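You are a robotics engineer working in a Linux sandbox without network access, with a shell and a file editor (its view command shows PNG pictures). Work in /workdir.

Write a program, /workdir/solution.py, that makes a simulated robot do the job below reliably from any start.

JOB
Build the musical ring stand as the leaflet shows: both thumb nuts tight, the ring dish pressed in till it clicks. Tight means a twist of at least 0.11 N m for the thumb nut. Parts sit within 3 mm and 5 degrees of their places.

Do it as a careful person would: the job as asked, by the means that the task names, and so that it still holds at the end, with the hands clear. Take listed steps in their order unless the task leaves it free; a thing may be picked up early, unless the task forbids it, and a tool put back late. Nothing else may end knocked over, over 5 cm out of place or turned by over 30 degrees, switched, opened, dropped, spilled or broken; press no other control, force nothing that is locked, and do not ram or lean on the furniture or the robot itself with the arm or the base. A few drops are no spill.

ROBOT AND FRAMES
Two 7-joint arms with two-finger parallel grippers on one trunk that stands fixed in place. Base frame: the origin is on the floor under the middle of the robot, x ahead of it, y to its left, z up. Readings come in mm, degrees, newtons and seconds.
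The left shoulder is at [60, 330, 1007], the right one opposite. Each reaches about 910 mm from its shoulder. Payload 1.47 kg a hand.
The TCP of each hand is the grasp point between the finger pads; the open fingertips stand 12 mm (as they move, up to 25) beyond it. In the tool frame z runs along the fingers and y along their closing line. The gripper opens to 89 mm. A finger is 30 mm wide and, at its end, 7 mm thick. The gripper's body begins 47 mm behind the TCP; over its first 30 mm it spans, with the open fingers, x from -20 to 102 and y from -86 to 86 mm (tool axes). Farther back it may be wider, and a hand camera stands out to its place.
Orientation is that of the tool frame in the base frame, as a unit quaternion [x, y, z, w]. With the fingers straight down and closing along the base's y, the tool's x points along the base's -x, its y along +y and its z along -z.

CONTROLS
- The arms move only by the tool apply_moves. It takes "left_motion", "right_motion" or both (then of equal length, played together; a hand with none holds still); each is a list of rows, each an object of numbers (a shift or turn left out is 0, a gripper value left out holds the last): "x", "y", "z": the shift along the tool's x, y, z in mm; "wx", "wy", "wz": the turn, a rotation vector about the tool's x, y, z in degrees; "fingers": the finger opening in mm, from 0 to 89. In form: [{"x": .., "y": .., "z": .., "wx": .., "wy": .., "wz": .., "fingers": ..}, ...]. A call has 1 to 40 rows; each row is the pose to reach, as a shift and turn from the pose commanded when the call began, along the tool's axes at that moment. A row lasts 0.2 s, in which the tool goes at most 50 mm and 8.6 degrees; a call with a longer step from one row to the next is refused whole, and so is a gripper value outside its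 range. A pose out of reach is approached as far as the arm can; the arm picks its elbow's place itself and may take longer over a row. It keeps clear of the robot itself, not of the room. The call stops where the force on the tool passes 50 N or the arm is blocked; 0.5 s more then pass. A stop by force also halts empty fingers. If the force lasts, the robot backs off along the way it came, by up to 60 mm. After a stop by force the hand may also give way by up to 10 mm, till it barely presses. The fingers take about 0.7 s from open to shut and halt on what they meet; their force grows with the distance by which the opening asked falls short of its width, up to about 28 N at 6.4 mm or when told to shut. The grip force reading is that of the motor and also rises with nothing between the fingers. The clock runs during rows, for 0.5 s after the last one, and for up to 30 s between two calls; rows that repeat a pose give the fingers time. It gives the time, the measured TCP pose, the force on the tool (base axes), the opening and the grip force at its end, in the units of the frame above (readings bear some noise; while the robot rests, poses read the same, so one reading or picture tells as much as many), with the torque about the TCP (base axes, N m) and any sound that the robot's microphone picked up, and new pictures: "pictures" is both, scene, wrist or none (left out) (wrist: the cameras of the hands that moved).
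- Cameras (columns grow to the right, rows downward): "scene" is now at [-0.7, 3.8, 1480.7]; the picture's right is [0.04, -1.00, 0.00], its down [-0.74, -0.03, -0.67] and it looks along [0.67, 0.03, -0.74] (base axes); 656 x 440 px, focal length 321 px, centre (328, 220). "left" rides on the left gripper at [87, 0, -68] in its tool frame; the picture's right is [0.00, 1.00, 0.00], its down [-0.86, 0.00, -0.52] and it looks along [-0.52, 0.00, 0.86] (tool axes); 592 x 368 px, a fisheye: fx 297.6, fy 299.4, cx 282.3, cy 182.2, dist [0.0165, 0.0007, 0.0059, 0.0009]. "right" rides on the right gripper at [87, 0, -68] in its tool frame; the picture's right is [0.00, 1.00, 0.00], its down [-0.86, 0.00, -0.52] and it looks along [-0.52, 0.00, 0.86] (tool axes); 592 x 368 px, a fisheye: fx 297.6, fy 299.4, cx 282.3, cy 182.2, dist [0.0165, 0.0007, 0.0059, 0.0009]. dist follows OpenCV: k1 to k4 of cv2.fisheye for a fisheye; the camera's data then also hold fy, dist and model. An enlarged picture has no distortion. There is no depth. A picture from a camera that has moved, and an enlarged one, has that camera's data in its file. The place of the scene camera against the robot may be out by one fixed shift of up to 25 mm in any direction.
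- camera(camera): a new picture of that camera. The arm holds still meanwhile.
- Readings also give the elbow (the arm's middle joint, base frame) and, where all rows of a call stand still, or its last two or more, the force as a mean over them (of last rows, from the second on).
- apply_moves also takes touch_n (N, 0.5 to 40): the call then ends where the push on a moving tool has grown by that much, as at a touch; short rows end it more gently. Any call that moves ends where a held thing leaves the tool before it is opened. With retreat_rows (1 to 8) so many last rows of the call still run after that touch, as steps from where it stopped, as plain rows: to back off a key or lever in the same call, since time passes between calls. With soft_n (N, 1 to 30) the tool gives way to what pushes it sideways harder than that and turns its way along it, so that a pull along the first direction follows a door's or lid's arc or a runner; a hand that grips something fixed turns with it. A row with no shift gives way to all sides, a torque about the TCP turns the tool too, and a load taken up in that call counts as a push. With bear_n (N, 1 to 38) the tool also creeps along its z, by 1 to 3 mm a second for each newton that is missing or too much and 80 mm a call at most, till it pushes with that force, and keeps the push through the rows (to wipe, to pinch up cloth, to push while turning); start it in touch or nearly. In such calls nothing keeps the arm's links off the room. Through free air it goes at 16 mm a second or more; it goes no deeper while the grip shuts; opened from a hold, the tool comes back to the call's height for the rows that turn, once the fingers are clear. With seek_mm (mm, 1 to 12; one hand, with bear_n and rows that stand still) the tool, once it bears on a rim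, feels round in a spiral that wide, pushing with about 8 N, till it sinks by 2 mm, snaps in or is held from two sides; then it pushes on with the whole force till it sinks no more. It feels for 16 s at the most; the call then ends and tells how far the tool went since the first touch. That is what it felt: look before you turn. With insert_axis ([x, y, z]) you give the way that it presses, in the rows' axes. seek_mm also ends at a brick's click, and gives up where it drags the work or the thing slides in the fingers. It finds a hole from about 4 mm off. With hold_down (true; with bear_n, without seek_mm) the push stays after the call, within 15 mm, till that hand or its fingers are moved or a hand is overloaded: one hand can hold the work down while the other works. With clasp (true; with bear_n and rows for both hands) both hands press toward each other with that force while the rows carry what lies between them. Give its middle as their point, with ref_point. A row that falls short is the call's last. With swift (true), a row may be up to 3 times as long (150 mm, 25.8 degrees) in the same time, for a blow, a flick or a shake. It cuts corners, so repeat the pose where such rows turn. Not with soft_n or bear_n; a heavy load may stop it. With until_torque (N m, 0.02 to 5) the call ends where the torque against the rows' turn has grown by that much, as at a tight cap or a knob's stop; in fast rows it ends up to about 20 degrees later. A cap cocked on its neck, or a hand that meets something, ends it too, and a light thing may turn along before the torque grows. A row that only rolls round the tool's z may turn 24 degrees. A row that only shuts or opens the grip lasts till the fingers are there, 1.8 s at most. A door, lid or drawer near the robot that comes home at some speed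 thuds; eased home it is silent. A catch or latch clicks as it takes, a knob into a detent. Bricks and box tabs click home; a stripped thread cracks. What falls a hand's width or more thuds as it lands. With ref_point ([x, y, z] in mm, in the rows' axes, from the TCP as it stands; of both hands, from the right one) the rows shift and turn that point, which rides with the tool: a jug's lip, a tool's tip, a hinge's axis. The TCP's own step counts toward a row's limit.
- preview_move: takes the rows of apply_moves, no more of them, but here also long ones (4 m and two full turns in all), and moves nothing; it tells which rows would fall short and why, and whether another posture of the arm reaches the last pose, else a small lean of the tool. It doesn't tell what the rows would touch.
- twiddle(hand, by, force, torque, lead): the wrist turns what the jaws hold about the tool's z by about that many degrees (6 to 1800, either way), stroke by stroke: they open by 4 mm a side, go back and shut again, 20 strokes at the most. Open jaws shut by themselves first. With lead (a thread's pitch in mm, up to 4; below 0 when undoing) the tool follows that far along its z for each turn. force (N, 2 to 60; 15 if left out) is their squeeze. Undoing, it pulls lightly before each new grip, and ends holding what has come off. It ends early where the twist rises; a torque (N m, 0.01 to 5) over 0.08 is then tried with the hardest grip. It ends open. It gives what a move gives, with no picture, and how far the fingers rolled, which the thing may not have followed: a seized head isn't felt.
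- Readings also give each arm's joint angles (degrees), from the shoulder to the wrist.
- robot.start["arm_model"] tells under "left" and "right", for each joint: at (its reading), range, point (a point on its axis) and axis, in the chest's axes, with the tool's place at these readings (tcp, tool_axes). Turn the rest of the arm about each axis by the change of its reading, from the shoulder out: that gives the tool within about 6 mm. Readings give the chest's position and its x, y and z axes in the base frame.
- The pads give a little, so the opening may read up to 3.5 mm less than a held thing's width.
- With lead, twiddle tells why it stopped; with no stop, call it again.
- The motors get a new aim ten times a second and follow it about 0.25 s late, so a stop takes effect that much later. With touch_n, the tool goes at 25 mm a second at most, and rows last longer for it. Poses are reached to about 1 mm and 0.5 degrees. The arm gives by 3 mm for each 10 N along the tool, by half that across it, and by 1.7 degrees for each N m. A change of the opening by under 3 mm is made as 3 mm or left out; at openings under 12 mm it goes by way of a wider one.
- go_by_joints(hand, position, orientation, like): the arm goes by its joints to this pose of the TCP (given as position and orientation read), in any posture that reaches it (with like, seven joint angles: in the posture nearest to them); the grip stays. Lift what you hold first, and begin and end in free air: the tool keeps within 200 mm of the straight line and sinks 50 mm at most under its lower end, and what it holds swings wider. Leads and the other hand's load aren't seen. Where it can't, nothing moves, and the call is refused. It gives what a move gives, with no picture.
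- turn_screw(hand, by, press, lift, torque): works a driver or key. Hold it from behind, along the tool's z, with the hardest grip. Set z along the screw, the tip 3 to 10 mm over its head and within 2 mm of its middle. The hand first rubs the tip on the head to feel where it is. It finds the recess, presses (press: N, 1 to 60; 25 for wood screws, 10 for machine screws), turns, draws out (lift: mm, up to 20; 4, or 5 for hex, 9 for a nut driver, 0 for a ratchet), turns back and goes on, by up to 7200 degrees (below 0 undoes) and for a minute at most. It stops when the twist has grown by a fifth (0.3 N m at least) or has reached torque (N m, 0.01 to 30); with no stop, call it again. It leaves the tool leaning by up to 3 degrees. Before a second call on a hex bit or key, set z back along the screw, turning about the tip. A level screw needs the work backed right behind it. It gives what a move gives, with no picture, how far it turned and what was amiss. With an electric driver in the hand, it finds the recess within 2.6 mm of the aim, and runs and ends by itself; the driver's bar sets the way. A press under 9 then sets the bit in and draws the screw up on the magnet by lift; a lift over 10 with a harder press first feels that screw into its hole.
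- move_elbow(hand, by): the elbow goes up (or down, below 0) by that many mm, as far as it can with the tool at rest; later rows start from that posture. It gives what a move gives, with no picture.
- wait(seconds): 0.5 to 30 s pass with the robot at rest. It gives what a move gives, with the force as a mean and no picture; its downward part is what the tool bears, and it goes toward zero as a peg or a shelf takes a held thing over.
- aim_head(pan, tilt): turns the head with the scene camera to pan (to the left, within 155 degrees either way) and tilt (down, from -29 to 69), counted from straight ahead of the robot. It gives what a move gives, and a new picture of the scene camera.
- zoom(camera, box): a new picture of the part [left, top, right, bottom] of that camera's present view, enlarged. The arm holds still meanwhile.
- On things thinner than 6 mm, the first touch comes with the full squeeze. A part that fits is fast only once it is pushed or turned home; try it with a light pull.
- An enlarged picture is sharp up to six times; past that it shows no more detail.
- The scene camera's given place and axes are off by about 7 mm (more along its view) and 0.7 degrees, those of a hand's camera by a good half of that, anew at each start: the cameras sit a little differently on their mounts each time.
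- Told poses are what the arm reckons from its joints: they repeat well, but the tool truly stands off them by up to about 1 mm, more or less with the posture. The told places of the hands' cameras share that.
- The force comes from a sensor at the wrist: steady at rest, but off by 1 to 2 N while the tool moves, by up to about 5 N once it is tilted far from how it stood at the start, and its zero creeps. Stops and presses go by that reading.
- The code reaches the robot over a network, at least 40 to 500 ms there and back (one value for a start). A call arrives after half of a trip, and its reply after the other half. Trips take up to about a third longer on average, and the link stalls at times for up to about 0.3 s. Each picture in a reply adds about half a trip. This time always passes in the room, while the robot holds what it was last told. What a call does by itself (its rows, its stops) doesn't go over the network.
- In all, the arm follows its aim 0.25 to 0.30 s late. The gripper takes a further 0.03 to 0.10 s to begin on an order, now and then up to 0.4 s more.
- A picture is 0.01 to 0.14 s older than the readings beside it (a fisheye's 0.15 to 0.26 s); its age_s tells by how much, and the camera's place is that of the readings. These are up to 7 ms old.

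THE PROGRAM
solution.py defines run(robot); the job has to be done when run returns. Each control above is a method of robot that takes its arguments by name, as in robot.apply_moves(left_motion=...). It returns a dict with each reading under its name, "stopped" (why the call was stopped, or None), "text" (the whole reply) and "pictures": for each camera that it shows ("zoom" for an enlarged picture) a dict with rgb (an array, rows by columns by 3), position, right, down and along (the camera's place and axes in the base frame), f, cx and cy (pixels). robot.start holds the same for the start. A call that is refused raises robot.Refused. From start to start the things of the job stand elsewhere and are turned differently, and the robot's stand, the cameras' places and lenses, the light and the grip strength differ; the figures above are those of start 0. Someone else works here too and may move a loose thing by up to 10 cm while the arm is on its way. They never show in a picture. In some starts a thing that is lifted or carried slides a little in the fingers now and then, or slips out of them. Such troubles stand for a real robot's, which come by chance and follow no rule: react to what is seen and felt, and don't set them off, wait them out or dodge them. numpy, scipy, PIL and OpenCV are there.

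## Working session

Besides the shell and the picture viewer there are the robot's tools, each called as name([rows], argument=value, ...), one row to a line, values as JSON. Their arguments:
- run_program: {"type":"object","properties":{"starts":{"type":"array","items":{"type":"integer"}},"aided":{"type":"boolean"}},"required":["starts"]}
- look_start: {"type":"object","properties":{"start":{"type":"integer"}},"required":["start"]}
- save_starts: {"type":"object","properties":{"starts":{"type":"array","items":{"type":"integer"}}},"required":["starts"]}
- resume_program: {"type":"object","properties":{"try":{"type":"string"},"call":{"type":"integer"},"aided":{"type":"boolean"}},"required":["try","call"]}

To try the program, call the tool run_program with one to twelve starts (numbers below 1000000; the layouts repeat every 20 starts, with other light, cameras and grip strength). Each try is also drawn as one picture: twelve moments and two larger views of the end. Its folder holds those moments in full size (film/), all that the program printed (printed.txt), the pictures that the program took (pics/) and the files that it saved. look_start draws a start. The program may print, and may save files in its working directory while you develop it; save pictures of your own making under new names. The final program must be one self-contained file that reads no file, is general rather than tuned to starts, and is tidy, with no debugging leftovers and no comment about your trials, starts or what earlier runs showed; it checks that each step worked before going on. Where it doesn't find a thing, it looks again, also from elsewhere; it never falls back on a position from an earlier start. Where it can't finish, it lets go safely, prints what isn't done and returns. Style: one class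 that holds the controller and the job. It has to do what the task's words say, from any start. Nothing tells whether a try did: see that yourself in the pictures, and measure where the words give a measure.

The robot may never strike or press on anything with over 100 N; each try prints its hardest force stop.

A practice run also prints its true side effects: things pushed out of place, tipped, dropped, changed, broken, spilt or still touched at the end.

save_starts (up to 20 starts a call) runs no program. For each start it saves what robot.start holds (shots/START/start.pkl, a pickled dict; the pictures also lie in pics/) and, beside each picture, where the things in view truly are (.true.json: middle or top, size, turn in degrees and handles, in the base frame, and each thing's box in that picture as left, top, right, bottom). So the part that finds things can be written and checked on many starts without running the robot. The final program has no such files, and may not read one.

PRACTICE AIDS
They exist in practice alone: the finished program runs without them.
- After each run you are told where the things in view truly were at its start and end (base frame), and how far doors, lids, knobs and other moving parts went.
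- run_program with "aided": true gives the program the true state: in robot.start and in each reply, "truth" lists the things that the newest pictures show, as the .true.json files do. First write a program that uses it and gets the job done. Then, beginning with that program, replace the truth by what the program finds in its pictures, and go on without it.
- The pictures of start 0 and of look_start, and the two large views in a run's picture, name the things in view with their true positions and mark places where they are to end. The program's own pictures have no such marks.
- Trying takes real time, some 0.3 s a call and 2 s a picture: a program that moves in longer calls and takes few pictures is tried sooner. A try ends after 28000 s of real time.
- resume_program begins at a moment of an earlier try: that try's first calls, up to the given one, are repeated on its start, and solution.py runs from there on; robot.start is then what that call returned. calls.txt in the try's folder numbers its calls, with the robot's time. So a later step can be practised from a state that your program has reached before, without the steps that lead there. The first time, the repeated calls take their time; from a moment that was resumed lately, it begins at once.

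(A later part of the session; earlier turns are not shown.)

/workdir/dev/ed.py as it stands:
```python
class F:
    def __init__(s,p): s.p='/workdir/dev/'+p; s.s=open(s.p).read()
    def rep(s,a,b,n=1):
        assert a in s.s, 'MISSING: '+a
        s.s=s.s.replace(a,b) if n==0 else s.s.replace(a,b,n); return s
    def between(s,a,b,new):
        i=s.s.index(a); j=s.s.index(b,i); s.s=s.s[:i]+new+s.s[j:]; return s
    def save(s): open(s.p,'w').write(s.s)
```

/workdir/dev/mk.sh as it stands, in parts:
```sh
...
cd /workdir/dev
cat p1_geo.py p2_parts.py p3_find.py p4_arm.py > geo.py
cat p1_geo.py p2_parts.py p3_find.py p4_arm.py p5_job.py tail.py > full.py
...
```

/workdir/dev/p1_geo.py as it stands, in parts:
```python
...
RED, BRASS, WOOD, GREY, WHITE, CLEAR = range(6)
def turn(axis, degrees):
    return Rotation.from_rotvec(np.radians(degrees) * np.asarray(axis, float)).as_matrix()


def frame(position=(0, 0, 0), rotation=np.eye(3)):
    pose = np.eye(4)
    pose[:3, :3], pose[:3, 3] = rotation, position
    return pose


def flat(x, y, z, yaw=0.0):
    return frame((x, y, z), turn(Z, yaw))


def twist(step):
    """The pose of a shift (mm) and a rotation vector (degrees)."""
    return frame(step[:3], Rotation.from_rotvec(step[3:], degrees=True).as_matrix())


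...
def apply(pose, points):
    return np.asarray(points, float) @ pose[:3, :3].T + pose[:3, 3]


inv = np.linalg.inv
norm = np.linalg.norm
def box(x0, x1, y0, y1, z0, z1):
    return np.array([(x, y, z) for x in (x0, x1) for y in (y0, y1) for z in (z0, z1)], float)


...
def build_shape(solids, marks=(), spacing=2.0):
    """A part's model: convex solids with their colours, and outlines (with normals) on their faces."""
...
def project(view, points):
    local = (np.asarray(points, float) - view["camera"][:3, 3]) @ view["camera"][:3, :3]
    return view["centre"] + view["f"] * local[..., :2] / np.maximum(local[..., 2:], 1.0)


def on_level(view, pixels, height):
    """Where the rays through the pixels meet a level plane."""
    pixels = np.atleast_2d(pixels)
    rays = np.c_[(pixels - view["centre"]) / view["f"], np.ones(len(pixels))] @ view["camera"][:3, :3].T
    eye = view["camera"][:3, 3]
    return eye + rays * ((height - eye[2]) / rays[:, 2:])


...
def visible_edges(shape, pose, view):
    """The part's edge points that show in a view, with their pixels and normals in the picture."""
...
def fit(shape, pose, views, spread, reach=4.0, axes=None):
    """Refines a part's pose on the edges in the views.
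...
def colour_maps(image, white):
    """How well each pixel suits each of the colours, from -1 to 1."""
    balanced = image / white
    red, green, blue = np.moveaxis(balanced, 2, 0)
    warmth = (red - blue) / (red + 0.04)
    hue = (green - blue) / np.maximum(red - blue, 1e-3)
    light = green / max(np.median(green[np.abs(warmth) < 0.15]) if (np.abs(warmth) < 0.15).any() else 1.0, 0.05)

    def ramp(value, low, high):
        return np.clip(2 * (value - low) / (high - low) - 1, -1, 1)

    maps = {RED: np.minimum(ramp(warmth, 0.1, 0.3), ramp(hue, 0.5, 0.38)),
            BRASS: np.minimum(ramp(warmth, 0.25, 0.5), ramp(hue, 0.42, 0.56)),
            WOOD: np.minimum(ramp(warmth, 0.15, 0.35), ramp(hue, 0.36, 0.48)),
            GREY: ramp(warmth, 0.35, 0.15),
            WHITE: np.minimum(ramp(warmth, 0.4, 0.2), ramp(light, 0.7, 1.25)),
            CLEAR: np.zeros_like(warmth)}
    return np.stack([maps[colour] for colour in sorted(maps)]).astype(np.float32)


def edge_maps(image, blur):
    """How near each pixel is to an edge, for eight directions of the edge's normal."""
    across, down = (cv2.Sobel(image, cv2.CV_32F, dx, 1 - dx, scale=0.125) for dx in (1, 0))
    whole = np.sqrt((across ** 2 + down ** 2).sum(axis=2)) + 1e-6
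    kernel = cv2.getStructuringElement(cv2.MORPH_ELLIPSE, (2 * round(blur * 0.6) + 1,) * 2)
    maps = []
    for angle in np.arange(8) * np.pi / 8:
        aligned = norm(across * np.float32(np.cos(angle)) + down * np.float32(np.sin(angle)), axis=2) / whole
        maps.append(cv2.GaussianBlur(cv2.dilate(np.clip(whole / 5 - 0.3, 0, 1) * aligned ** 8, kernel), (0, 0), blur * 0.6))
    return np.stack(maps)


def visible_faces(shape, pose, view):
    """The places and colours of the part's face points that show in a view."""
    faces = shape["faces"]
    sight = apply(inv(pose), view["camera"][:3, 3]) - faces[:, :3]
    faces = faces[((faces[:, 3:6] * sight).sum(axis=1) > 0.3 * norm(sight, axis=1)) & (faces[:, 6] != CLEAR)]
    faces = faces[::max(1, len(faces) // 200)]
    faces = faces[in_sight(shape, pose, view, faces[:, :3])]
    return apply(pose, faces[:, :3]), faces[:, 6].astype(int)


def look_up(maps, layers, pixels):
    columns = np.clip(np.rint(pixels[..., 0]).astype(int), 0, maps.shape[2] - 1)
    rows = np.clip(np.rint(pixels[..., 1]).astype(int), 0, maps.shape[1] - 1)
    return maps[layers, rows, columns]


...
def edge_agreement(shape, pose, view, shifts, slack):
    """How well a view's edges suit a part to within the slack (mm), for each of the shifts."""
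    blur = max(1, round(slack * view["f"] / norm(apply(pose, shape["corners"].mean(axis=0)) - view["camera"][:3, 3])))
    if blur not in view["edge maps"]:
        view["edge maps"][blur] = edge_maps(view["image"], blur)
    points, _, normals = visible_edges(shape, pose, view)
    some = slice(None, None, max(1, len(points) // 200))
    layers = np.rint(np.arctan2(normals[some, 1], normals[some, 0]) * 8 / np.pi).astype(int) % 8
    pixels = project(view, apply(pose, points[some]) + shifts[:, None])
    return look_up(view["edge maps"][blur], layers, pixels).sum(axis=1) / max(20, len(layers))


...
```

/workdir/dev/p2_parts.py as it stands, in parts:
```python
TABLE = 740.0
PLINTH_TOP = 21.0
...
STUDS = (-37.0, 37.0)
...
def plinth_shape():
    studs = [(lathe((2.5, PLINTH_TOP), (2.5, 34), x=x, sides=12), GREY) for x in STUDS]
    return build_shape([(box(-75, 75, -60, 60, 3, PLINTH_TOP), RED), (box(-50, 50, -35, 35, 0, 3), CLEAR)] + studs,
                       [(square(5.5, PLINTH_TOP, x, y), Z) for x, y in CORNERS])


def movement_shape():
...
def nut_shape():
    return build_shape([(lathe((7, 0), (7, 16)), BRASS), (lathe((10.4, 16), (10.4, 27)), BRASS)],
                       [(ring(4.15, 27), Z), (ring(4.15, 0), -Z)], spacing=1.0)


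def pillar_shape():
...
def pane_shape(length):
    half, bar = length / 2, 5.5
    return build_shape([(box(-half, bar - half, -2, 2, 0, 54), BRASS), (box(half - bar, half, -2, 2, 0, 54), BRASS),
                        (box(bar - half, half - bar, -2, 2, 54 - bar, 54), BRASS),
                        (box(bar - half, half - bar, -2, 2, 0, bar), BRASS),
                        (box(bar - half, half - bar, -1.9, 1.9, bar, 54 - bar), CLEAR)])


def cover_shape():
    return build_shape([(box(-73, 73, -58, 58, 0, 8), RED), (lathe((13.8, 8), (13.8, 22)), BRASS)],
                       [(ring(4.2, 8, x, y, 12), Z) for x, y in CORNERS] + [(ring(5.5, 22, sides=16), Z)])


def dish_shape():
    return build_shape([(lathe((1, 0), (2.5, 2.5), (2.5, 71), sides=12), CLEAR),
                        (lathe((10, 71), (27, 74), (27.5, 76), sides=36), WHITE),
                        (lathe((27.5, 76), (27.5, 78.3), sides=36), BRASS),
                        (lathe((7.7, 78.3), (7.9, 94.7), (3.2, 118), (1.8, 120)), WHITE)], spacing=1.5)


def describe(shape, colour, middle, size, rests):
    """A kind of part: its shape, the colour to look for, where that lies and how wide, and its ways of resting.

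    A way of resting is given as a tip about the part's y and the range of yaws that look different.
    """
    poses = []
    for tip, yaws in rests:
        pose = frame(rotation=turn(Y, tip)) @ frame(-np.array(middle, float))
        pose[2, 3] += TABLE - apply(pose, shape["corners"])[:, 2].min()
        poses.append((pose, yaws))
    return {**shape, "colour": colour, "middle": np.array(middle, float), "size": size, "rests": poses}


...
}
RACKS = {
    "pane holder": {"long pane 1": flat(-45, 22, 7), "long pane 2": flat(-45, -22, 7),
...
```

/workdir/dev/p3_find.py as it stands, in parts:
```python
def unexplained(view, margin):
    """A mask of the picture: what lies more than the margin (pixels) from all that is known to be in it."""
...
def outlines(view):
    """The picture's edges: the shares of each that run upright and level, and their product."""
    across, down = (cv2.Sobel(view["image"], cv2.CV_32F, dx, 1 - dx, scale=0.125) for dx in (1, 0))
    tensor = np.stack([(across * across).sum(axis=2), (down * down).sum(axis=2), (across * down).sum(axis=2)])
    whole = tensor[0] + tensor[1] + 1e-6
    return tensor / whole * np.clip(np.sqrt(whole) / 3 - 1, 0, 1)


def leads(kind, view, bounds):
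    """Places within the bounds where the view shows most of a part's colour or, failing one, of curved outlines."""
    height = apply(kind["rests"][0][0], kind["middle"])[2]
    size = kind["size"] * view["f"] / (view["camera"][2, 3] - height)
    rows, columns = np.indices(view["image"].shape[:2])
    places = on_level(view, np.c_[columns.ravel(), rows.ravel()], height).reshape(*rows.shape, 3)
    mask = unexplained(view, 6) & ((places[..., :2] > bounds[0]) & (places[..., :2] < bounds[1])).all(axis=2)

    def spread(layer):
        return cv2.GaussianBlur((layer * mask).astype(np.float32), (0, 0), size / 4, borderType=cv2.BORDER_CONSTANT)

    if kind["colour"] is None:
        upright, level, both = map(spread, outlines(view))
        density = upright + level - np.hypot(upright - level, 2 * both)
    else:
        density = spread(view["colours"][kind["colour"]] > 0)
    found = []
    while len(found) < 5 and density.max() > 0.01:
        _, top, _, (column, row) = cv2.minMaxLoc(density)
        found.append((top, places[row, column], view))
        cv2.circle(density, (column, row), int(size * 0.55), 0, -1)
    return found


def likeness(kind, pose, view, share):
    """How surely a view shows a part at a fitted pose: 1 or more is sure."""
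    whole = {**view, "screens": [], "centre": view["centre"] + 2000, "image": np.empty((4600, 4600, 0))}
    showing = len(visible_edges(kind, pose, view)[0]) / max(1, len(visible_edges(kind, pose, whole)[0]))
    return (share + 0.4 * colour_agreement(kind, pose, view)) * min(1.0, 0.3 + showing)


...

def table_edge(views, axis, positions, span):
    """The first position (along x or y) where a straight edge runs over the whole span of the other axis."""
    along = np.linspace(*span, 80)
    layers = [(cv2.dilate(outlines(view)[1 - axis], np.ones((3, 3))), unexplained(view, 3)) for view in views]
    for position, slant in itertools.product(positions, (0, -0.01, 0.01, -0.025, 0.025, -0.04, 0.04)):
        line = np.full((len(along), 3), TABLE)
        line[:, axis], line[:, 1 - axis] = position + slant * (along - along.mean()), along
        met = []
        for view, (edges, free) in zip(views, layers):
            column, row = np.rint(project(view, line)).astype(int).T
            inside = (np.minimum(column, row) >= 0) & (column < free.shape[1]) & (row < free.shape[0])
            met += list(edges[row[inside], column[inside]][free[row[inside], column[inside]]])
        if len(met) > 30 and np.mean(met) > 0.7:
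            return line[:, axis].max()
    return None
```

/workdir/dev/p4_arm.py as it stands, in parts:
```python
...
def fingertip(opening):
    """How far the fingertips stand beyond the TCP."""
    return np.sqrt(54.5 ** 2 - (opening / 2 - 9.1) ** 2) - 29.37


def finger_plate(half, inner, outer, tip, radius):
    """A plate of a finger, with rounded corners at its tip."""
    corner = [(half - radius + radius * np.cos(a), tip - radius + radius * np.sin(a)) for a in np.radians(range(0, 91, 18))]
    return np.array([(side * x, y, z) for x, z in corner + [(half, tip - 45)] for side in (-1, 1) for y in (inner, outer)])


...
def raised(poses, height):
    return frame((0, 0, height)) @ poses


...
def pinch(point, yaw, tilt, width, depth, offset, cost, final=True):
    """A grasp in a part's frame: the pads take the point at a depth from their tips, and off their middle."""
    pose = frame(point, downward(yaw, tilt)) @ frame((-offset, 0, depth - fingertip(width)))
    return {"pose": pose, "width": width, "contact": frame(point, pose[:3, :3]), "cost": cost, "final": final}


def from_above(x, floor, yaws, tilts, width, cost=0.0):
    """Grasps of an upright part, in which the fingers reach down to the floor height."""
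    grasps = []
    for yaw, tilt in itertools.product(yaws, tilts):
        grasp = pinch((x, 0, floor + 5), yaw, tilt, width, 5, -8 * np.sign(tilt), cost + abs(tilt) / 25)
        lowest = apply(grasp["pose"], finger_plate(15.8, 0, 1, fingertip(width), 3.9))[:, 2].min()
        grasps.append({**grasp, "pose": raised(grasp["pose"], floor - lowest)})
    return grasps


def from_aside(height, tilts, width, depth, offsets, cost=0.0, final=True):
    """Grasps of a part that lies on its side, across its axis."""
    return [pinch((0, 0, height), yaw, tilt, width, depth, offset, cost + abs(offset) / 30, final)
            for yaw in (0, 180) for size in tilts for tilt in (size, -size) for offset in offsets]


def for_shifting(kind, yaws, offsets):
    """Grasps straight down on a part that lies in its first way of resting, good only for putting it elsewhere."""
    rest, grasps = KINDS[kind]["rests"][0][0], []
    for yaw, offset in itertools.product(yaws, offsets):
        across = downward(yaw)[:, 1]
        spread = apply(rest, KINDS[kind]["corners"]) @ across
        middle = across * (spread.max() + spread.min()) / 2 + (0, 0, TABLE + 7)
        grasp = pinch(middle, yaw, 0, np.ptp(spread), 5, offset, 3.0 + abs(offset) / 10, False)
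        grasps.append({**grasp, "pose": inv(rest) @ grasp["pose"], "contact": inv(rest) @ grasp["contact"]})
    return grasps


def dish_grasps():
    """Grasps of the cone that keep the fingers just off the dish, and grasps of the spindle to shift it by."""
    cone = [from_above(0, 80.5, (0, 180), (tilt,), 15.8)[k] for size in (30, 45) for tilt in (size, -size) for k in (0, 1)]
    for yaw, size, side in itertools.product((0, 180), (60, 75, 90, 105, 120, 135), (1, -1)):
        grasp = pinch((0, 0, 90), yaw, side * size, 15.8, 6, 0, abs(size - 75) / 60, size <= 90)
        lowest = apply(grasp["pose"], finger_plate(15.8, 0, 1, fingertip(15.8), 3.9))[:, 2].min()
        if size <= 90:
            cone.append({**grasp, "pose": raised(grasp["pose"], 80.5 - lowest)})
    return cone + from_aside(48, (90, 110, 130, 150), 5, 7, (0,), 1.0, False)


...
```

```bash
cd /workdir/dev; python3 - <<'EOF'
from ed import F
f=F('p1_geo.py')
f.rep('ramp(warmth, 0.25, 0.5), ramp(hue, 0.42, 0.56)','ramp(warmth, 0.36, 0.56), ramp(hue, 0.42, 0.56)')
f.between('def edge_maps(','def visible_faces(','''def edge_maps(view, slack, point):
    """How near each pixel is to an edge, for eight directions of its normal; the slack is in mm at a point."""
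    blur = max(1, round(slack * view["f"] / norm(point - view["camera"][:3, 3])))
    if blur not in view["edge maps"]:
        across, down = (cv2.Sobel(view["image"], cv2.CV_32F, dx, 1 - dx, scale=0.125) for dx in (1, 0))
        whole = np.sqrt((across ** 2 + down ** 2).sum(axis=2)) + 1e-6
        strength = np.clip(whole / 5 - 0.3, 0, 1) * view.get("mask", 1)
        kernel = cv2.getStructuringElement(cv2.MORPH_ELLIPSE, (2 * round(blur * 0.6) + 1,) * 2)
        maps = []
        for angle in np.arange(8) * np.pi / 8:
            aligned = norm(across * np.float32(np.cos(angle)) + down * np.float32(np.sin(angle)), axis=2) / whole
            maps.append(cv2.GaussianBlur(cv2.dilate(strength * aligned ** 8, kernel), (0, 0), blur * 0.6))
        view["edge maps"][blur] = np.stack(maps)
    return view["edge maps"][blur]


''')
f.between('''    blur = max(1, round(slack * view["f"] / norm(apply(pose, shape["corners"]''','''    points, _, normals = visible_edges''','')
f.rep('''    return look_up(view["edge maps"][blur], layers, pixels).sum(axis=1) / max(20, len(layers))''','''    maps = edge_maps(view, slack, apply(pose, shape["corners"].mean(axis=0)))
    return look_up(maps, layers, pixels).sum(axis=1) / max(20, len(layers))''')
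f.save()

f=F('p2_parts.py')
f.between('def describe(','RACKS = {','''def describe(shape, colour, middle, size, rests, twins):
    """A kind of part: its shape, the colour to look for, where that lies and how wide.

    Each way of resting is a rotation vector with the range of yaws that look different. The twins are the
    turns about its middle that leave the part looking the same.
    """
    poses, middle = [], np.array(middle, float)
    for tip, yaws in rests:
        pose = twist(np.r_[0, 0, 0, tip]) @ frame(-middle)
        pose[2, 3] += TABLE - apply(pose, shape["corners"])[:, 2].min()
        poses.append((pose, yaws))
    return {**shape, "colour": colour, "middle": middle, "size": size, "rests": poses,
            "twins": np.array([frame(middle) @ twist(np.r_[0, 0, 0, twin]) @ frame(-middle) for twin in twins])}


def spins(step):
    return np.outer(range(0, 360, step), Z)


LEVEL = [(0 * Y, 180)]
PANE_RESTS = [(tip, 360) for tip in (0 * Y, 90 * Y, -90 * Y, 90 * X, -90 * X)]
PANE_TWINS = [0 * Z, 180 * Z, 180 * X, 180 * Y]
KINDS = {
    "plinth": describe(plinth_shape(), RED, (0, 0, 21), 120, LEVEL, spins(180)),
    "cover": describe(cover_shape(), RED, (0, 0, 8), 120, LEVEL, spins(180)),
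    "pane holder": describe(block_shape(220, 105, 18), WOOD, (0, 0, 18), 200, LEVEL, spins(360)),
    "pillar holder": describe(block_shape(270, 60, 34), WOOD, (0, 0, 34), 240, LEVEL, spins(360)),
    "movement": describe(movement_shape(), BRASS, (4, 9, 17), 36, [(0 * Y, 360)], spins(360)),
    "nut": describe(nut_shape(), BRASS, (0, 0, 13.5), 22, [(77.5 * Y, 360), (0 * Y, 0), (180 * Y, 0)], spins(2)),
    "dish": describe(dish_shape(), WHITE, (0, 0, 77), 90, [(121 * Y, 360), (72 * Y, 360)], spins(2)),
    "pillar": describe(pillar_shape(), BRASS, (0, 0, 38), 40, [(90 * Y, 360), (0 * Y, 90)], spins(90)),
    "long pane": describe(pane_shape(105), BRASS, (0, 0, 27), 90, PANE_RESTS, PANE_TWINS),
    "short pane": describe(pane_shape(75), BRASS, (0, 0, 27), 75, PANE_RESTS, PANE_TWINS),
}
''')
f.rep('def describe(','''def block_shape(length, width, height):
    return build_shape([(box(-length / 2, length / 2, -width / 2, width / 2, 0, height), WOOD)], spacing=3)


def describe(''')
f.save()

f=F('p3_find.py')
f.rep('''    if kind["colour"] is None:''','''    if kind["colour"] == WHITE:''')
f.rep("where the view shows most of a part's colour or, failing one, of curved outlines.","where the view shows most of a part's colour or, if it is white, of curved outlines.")
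f.rep('def table_edge(','''def novelty(view, open_table):
    """The view without the edges and colours of known things, nor the edges that lie beyond the open table."""
    mask = unexplained({**view, "screens": view["hands"]}, 4).astype(np.uint8)
    for shape, pose, _ in view["screens"][len(view["hands"]):]:
        radius = round(3.5 * view["f"] / norm(pose[:3, 3] - view["camera"][:3, 3]))
        for pixel in visible_edges(shape, pose, {**view, "screens": []})[1]:
            cv2.circle(mask, pixel.round().astype(int).tolist(), radius, 0, -1)
    rows, columns = np.indices(mask.shape)
    on_table = open_table(on_level(view, np.c_[columns.ravel(), rows.ravel()], TABLE)).reshape(mask.shape)
    return {**view, "mask": np.float32(mask * on_table), "colours": view["colours"] * mask, "edge maps": {}}


def appraise(kind, poses, views, slack):
    """How well the views suit a part at each of many poses, going by a sample of its points."""
    sharp = kind["edges"][:, 12] > 0
    faces = kind["faces"][kind["faces"][:, 6] != CLEAR]
    edges, smooth, faces = (rows[np.random.default_rng(0).permutation(len(rows))[:count]].astype(np.float32) for rows, count
                            in ((kind["edges"][sharp], 80), (kind["edges"][~sharp], 110), (faces, 50)))
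    edges, scores = np.vstack([edges, smooth]), np.zeros(len(poses))
    for view in views:
        local = (inv(view["camera"]) @ poses).astype(np.float32)
        eyes = -(local[:, None, :3, 3] @ local[:, :3, :3])[:, 0]
        front_a, front_b, facing = (eyes @ rows[:, k:k + 3].T > (rows[:, :3] * rows[:, k:k + 3]).sum(axis=1)
                                    for rows, k in ((edges, 6), (edges, 9), (faces, 3)))
        shown = np.where(edges[:, 12] > 0, front_a | front_b, front_a != front_b)
        points, along, spots = (rows @ local[:, :3, :3].transpose(0, 2, 1) + shift * local[:, None, :3, 3]
                                for rows, shift in ((edges[:, :3], 1), (edges[:, 3:6], 0), (faces[:, :3], 1)))
        run = along[..., :2] * points[..., 2:] - points[..., :2] * along[..., 2:]
        layers = np.rint(np.arctan2(-run[..., 0], run[..., 1]) * (8 / np.pi)).astype(int) % 8
        for maps, layer, where, counted, weight in (
                (edge_maps(view, slack, poses[:, :3, 3].mean(axis=0)), layers, points, shown, 1.0),
                (view["colours"], faces[:, 6].astype(int), spots, facing, 0.4)):
            pixels = view["centre"].astype(np.float32) + view["f"] * where[..., :2] / where[..., 2:]
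            scores += weight * (look_up(maps, layer, pixels) * counted).sum(axis=1) / (counted.sum(axis=1) + 1)
    return scores / len(views)


def guesses(kind, views, spot, chance, count=60000):
    """Random poses of a part near a spot, most of them where all the views show something new."""
    places = spot * (1, 1, 0) + np.mgrid[-150:151:5, -150:151:5, TABLE:TABLE + 130:5].reshape(3, -1).T
    weights = np.ones(len(places))
    for view in views:
        signs = edge_maps(view, 1, spot).max(axis=0) + 2 * (view["colours"][kind["colour"]] > 0)
        blur = kind["size"] / 4 * view["f"] / norm(spot - view["camera"][:3, 3])
        density = np.pad(cv2.GaussianBlur(signs.astype(np.float32), (0, 0), blur), 1) + 0.01
        weights *= look_up(density[None], 0, project(view, places) + 1) ** 2
    tips = np.array([rest[:3, :3] for rest, _ in kind["rests"]])[chance.integers(len(kind["rests"]), size=count)]
    leans = chance.normal(size=(count, 3)) * chance.choice((0, 15, 120), (count, 1))
    turns = Rotation.from_rotvec(np.outer(chance.uniform(0, 360, count), Z), True) * Rotation.from_rotvec(leans, True)
    poses = np.tile(np.eye(4), (count, 1, 1))
    poses[:, :3, :3] = turns.as_matrix() @ tips
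    poses[:, :3, 3] = chance.choice(places, count, p=weights / weights.sum()) - poses[:, :3, :3] @ kind["middle"]
    return poses


def variations(kind, poses, slack, chance):
    """The poses shaken a little; now and then a part is also rolled round its axis or turned end for end."""
    count, reach = len(poses), norm(kind["corners"] - kind["middle"], axis=1).max()
    steps = chance.normal(size=(count, 6)) * slack * np.repeat((1, 70 / reach), 3) * (chance.random((count, 6)) < 0.5)
    steps[:, 5] += chance.uniform(0, 360, count) * (chance.random(count) < 0.1)
    flips = np.outer(chance.random(count) < 0.08, 180 * X)
    change = np.tile(np.eye(4), (count, 1, 1))
    change[:, :3, :3] = (Rotation.from_rotvec(steps[:, 3:], True) * Rotation.from_rotvec(flips, True)).as_matrix()
    change[:, :3, 3] = steps[:, :3] + kind["middle"] - change[:, :3, :3] @ kind["middle"]
    return poses @ change


def recognise(kind, views, spot, open_table):
    """The pose, however tilted, that best explains what is new near a spot in the views, after its likeness."""
    chance, fresh = np.random.default_rng(0), [novelty(view, open_table) for view in views]
    outline = kind["corners"][ConvexHull(kind["corners"]).vertices]

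    def judged(poses, slack):
        poses[:, 2, 3] += np.maximum(0, TABLE - 2 - (poses[:, 2, :3] @ outline.T + poses[:, 2, 3:]).min(axis=1))
        return np.concatenate([appraise(kind, some, fresh, slack) for some in np.array_split(poses, len(poses) // 2000 + 1)])

    poses = guesses(kind, fresh, spot, chance)
    scores = judged(poses, 4)
    for slack, count in zip(np.repeat((4, 2.5, 1.5, 1), 4), np.geomspace(250, 6, 16).astype(int)):
        seeds = poses[np.argsort(-scores)[:count]]
        trials = variations(kind, np.repeat(seeds, 5000 // count, axis=0), slack, chance).reshape(count, -1, 4, 4)
        trials[:, 0] = seeds
        scores = judged(trials.reshape(-1, 4, 4), slack).reshape(count, -1)
        poses, scores = trials[np.arange(count), scores.argmax(axis=1)], scores.max(axis=1)
    results = []
    for pose in poses:
        pose, share = fit(kind, pose, views, (3, 3, 3, 4, 4, 4), 2.5, pose @ frame(kind["middle"]))
        singles = [(view, *fit(kind, pose, [view], (1, 1, 1, 0, 0, 0), 1.5)) for view in views]
        results.append((np.mean([likeness(kind, single, view, share) for view, single, share in singles]), pose))
    return max(results, key=lambda entry: entry[0])


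def righted(kind, pose):
    """The twin of a pose that stands most upright; made exact if it is near a way of resting on the table."""
    pose = max(pose @ kind["twins"], key=lambda twin: twin[2, 2] - 0.1 * twin[2, 0])
    for (rest, _), twin in itertools.product(kind["rests"], pose @ kind["twins"]):
        change = twin @ inv(rest)
        level = flat(*apply(twin, kind["middle"])[:2], 0, np.degrees(np.arctan2(change[1, 0], change[0, 0]))) @ rest
        if change[2, 2] > np.cos(np.radians(4)) and abs(apply(twin, kind["middle"])[2] - apply(rest, kind["middle"])[2]) < 4:
            return level
    return pose


def table_edge(''')
f.save()

f=F('p4_arm.py')
f.rep('''"cost": cost, "final": final}
''','''"cost": cost, "final": final, "dive": 0}
''')
f.between('def from_above(','def from_aside(','''def from_above(x, floor, yaws, tilts, width, cost=0.0, final=True):
    """Grasps of an upright part, in which the fingers reach down to the floor height."""
    grasps = []
    for yaw, tilt in itertools.product(yaws, tilts):
        grasp = pinch((x, 0, floor + 5), yaw, tilt, width, 5, -8 * np.sign(tilt), cost + abs(tilt) / 25, final)
        lowest = apply(grasp["pose"], finger_plate(15.8, 0, 1, fingertip(width), 3.9))[:, 2].min()
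        grasps.append({**grasp, "pose": raised(grasp["pose"], floor - lowest)})
    return grasps


def carried_over(base, grasps, **changes):
    """Grasps that are given in a base frame, in the part's frame."""
    return [{**grasp, "pose": base @ grasp["pose"], "contact": base @ grasp["contact"], **changes} for grasp in grasps]


''')
f.rep('''        grasp = pinch(middle, yaw, 0, np.ptp(spread), 5, offset, 3.0 + abs(offset) / 10, False)
        grasps.append({**grasp, "pose": inv(rest) @ grasp["pose"], "contact": inv(rest) @ grasp["contact"]})
    return grasps
''','''        grasps.append(pinch(middle, yaw, 0, np.ptp(spread), 5, offset, 3.0 + abs(offset) / 10, False))
    return carried_over(inv(rest), grasps)
''')
f.s=f.s[:f.s.index('def dish_grasps(')]+'''def either_way(*sizes):
    return sorted({sign * size for size in sizes for sign in (1, -1)})


def pane_grasps(length):
    """Grasps of a pane by its faces and, for when it lies flat, by two of its edges."""
    grasps = from_above(0, 36, SIDES, either_way(0, 15, 30, 45, 60, 75), 4)
    for x in either_way(length / 4):
        grasps += from_above(x, 36, SIDES, either_way(0, 20, 40), 4, 1.0)
    edges = [grasp for x in either_way(0, length / 4) for grasp in from_above(x, 0, SIDES, either_way(0, 15, 30, 45), 54, 1 + abs(x) / 20)]
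    if length + GAPE < 89:
        edges += from_above(0, 0, (90, 270), either_way(0, 15, 30, 45), length, 1.0)
    for tip in (90, -90):
        grasps += carried_over(frame((0, 0, 27), turn(X, tip)), edges, final=False, dive=4)
    return grasps


def pillar_grasps():
    """Grasps of a pillar from its top and, for when it lies, from its side."""
    grasps = from_above(0, 40, (0, 90, 180, 270), either_way(0, 15, 30), 17)
    for height in (50, 35):
        grasps += carried_over(frame((0, 0, height), turn(Y, -90)), from_above(0, -6.5, SIDES, either_way(0, 15, 30, 45), 17, 1.0))
    return grasps


def dish_grasps():
    """Grasps of the cone that keep the fingers just off the dish, and grasps of the spindle to shift it by."""
    grasps = from_above(0, 80.5, SIDES, either_way(0, 15, 30, 45), 15.8)
    for yaw, tilt in itertools.product(SIDES, either_way(60, 75, 90)):
        grasp = pinch((0, 0, 90), yaw, tilt, 15.8, 6, 0, abs(abs(tilt) - 75) / 60)
        lowest = apply(grasp["pose"], finger_plate(15.8, 0, 1, fingertip(15.8), 3.9))[:, 2].min()
        grasps.append({**grasp, "pose": raised(grasp["pose"], 80.5 - lowest)})
    return grasps + from_aside(48, (90, 110, 130, 150), 5, 7, (0,), 1.0, False)


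GAPE = 11
SIDES, ROUND = (0, 180), range(0, 360, 30)
GRASPS = {
    "plinth": from_above(0, PLINTH_TOP + 2.5, (90, 270), (0, 10, -10, 20, -20, 30), 79)
    + [grasp for x in STUDS for grasp in from_above(x, PLINTH_TOP + 2, range(0, 360, 15), (15, 30, 45), 5, 2.0)],
    "movement": from_above(0, 1.6, SIDES, (0, 10, -10, 20, -20, 30, 40), 42)
    + carried_over(flat(0, 6, 0), from_above(0, 5.2, (90, 270), either_way(0, 15, 30, 45), 46.5, 2.0, False)),
    "nut": from_above(0, 19.5, ROUND, (0,), 21.1) + from_aside(21.5, range(20, 81, 10), 21.1, 7, (-8, -4, 0, 4, 8), 0, False)
    + from_aside(7, (115, 130, 145), 14, 4, (0,), 2.0, False) + for_shifting("nut", ROUND, (-11, 0, 11)),
    "pillar": pillar_grasps(),
    "long pane": pane_grasps(105),
    "short pane": pane_grasps(75),
    "cover": from_above(0, 10, ROUND, (0, 15, 30, 45, -15), 27.6),
    "dish": dish_grasps(),
}
'''
f.save()
EOF
```

```text
(no output)
```

```bash
cd /workdir; ls -la dev; wc -l dev/p*.py dev/tail.py; cat dev/mk.sh
```

```text
total 284
drwxr-xr-x 2 agent agent  4096 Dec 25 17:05 .
drwxr-xr-x 7 agent agent  4096 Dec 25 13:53 ..
-rw-r--r-- 1 agent agent  1145 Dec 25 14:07 cals.pkl
-rw-r--r-- 1 agent agent  4940 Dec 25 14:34 devv.py
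-rw-r--r-- 1 agent agent  1285 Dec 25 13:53 e1.py
-rw-r--r-- 1 agent agent  1990 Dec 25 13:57 e2.py
-rw-r--r-- 1 agent agent  1077 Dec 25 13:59 e3.py
-rw-r--r-- 1 agent agent  1538 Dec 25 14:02 e4.py
-rw-r--r-- 1 agent agent  1900 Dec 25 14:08 e5.py
-rw-r--r-- 1 agent agent   356 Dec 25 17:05 ed.py
-rw-r--r-- 1 agent agent 79153 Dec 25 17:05 full.py
-rw-r--r-- 1 agent agent 33621 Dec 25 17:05 geo.py
-rw-r--r-- 1 agent agent  1662 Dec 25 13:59 kin0.py
-rw-r--r-- 1 agent agent  2886 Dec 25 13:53 lib0.py
-rwxr-xr-x 1 agent agent   254 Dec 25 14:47 mk.sh
-rw-r--r-- 1 agent agent   594 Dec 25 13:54 mont.py
-rw-r--r-- 1 agent agent  1495 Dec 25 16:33 off.py
-rw-r--r-- 1 agent agent 15432 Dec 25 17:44 p1_geo.py
-rw-r--r-- 1 agent agent  5393 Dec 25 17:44 p2_parts.py
-rw-r--r-- 1 agent agent 11205 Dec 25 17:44 p3_find.py
-rw-r--r-- 1 agent agent 10331 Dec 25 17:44 p4_arm.py
-rw-r--r-- 1 agent agent 38306 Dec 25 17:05 p5_job.py
-rw-r--r-- 1 agent agent  7226 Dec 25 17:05 tail.py
-rw-r--r-- 1 agent agent   283 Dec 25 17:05 x1.py
-rw-r--r-- 1 agent agent   577 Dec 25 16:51 x2.py
  316 dev/p1_geo.py
  112 dev/p2_parts.py
  186 dev/p3_find.py
  201 dev/p4_arm.py
  691 dev/p5_job.py
  117 dev/tail.py
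 1623 total
#!/bin/sh
cd /workdir/dev
cat p1_geo.py p2_parts.py p3_find.py p4_arm.py > geo.py
cat p1_geo.py p2_parts.py p3_find.py p4_arm.py p5_job.py tail.py > full.py
cat full.py $1 > ../solution.py
python3 -c "import ast;ast.parse(open('../solution.py').read())"
```

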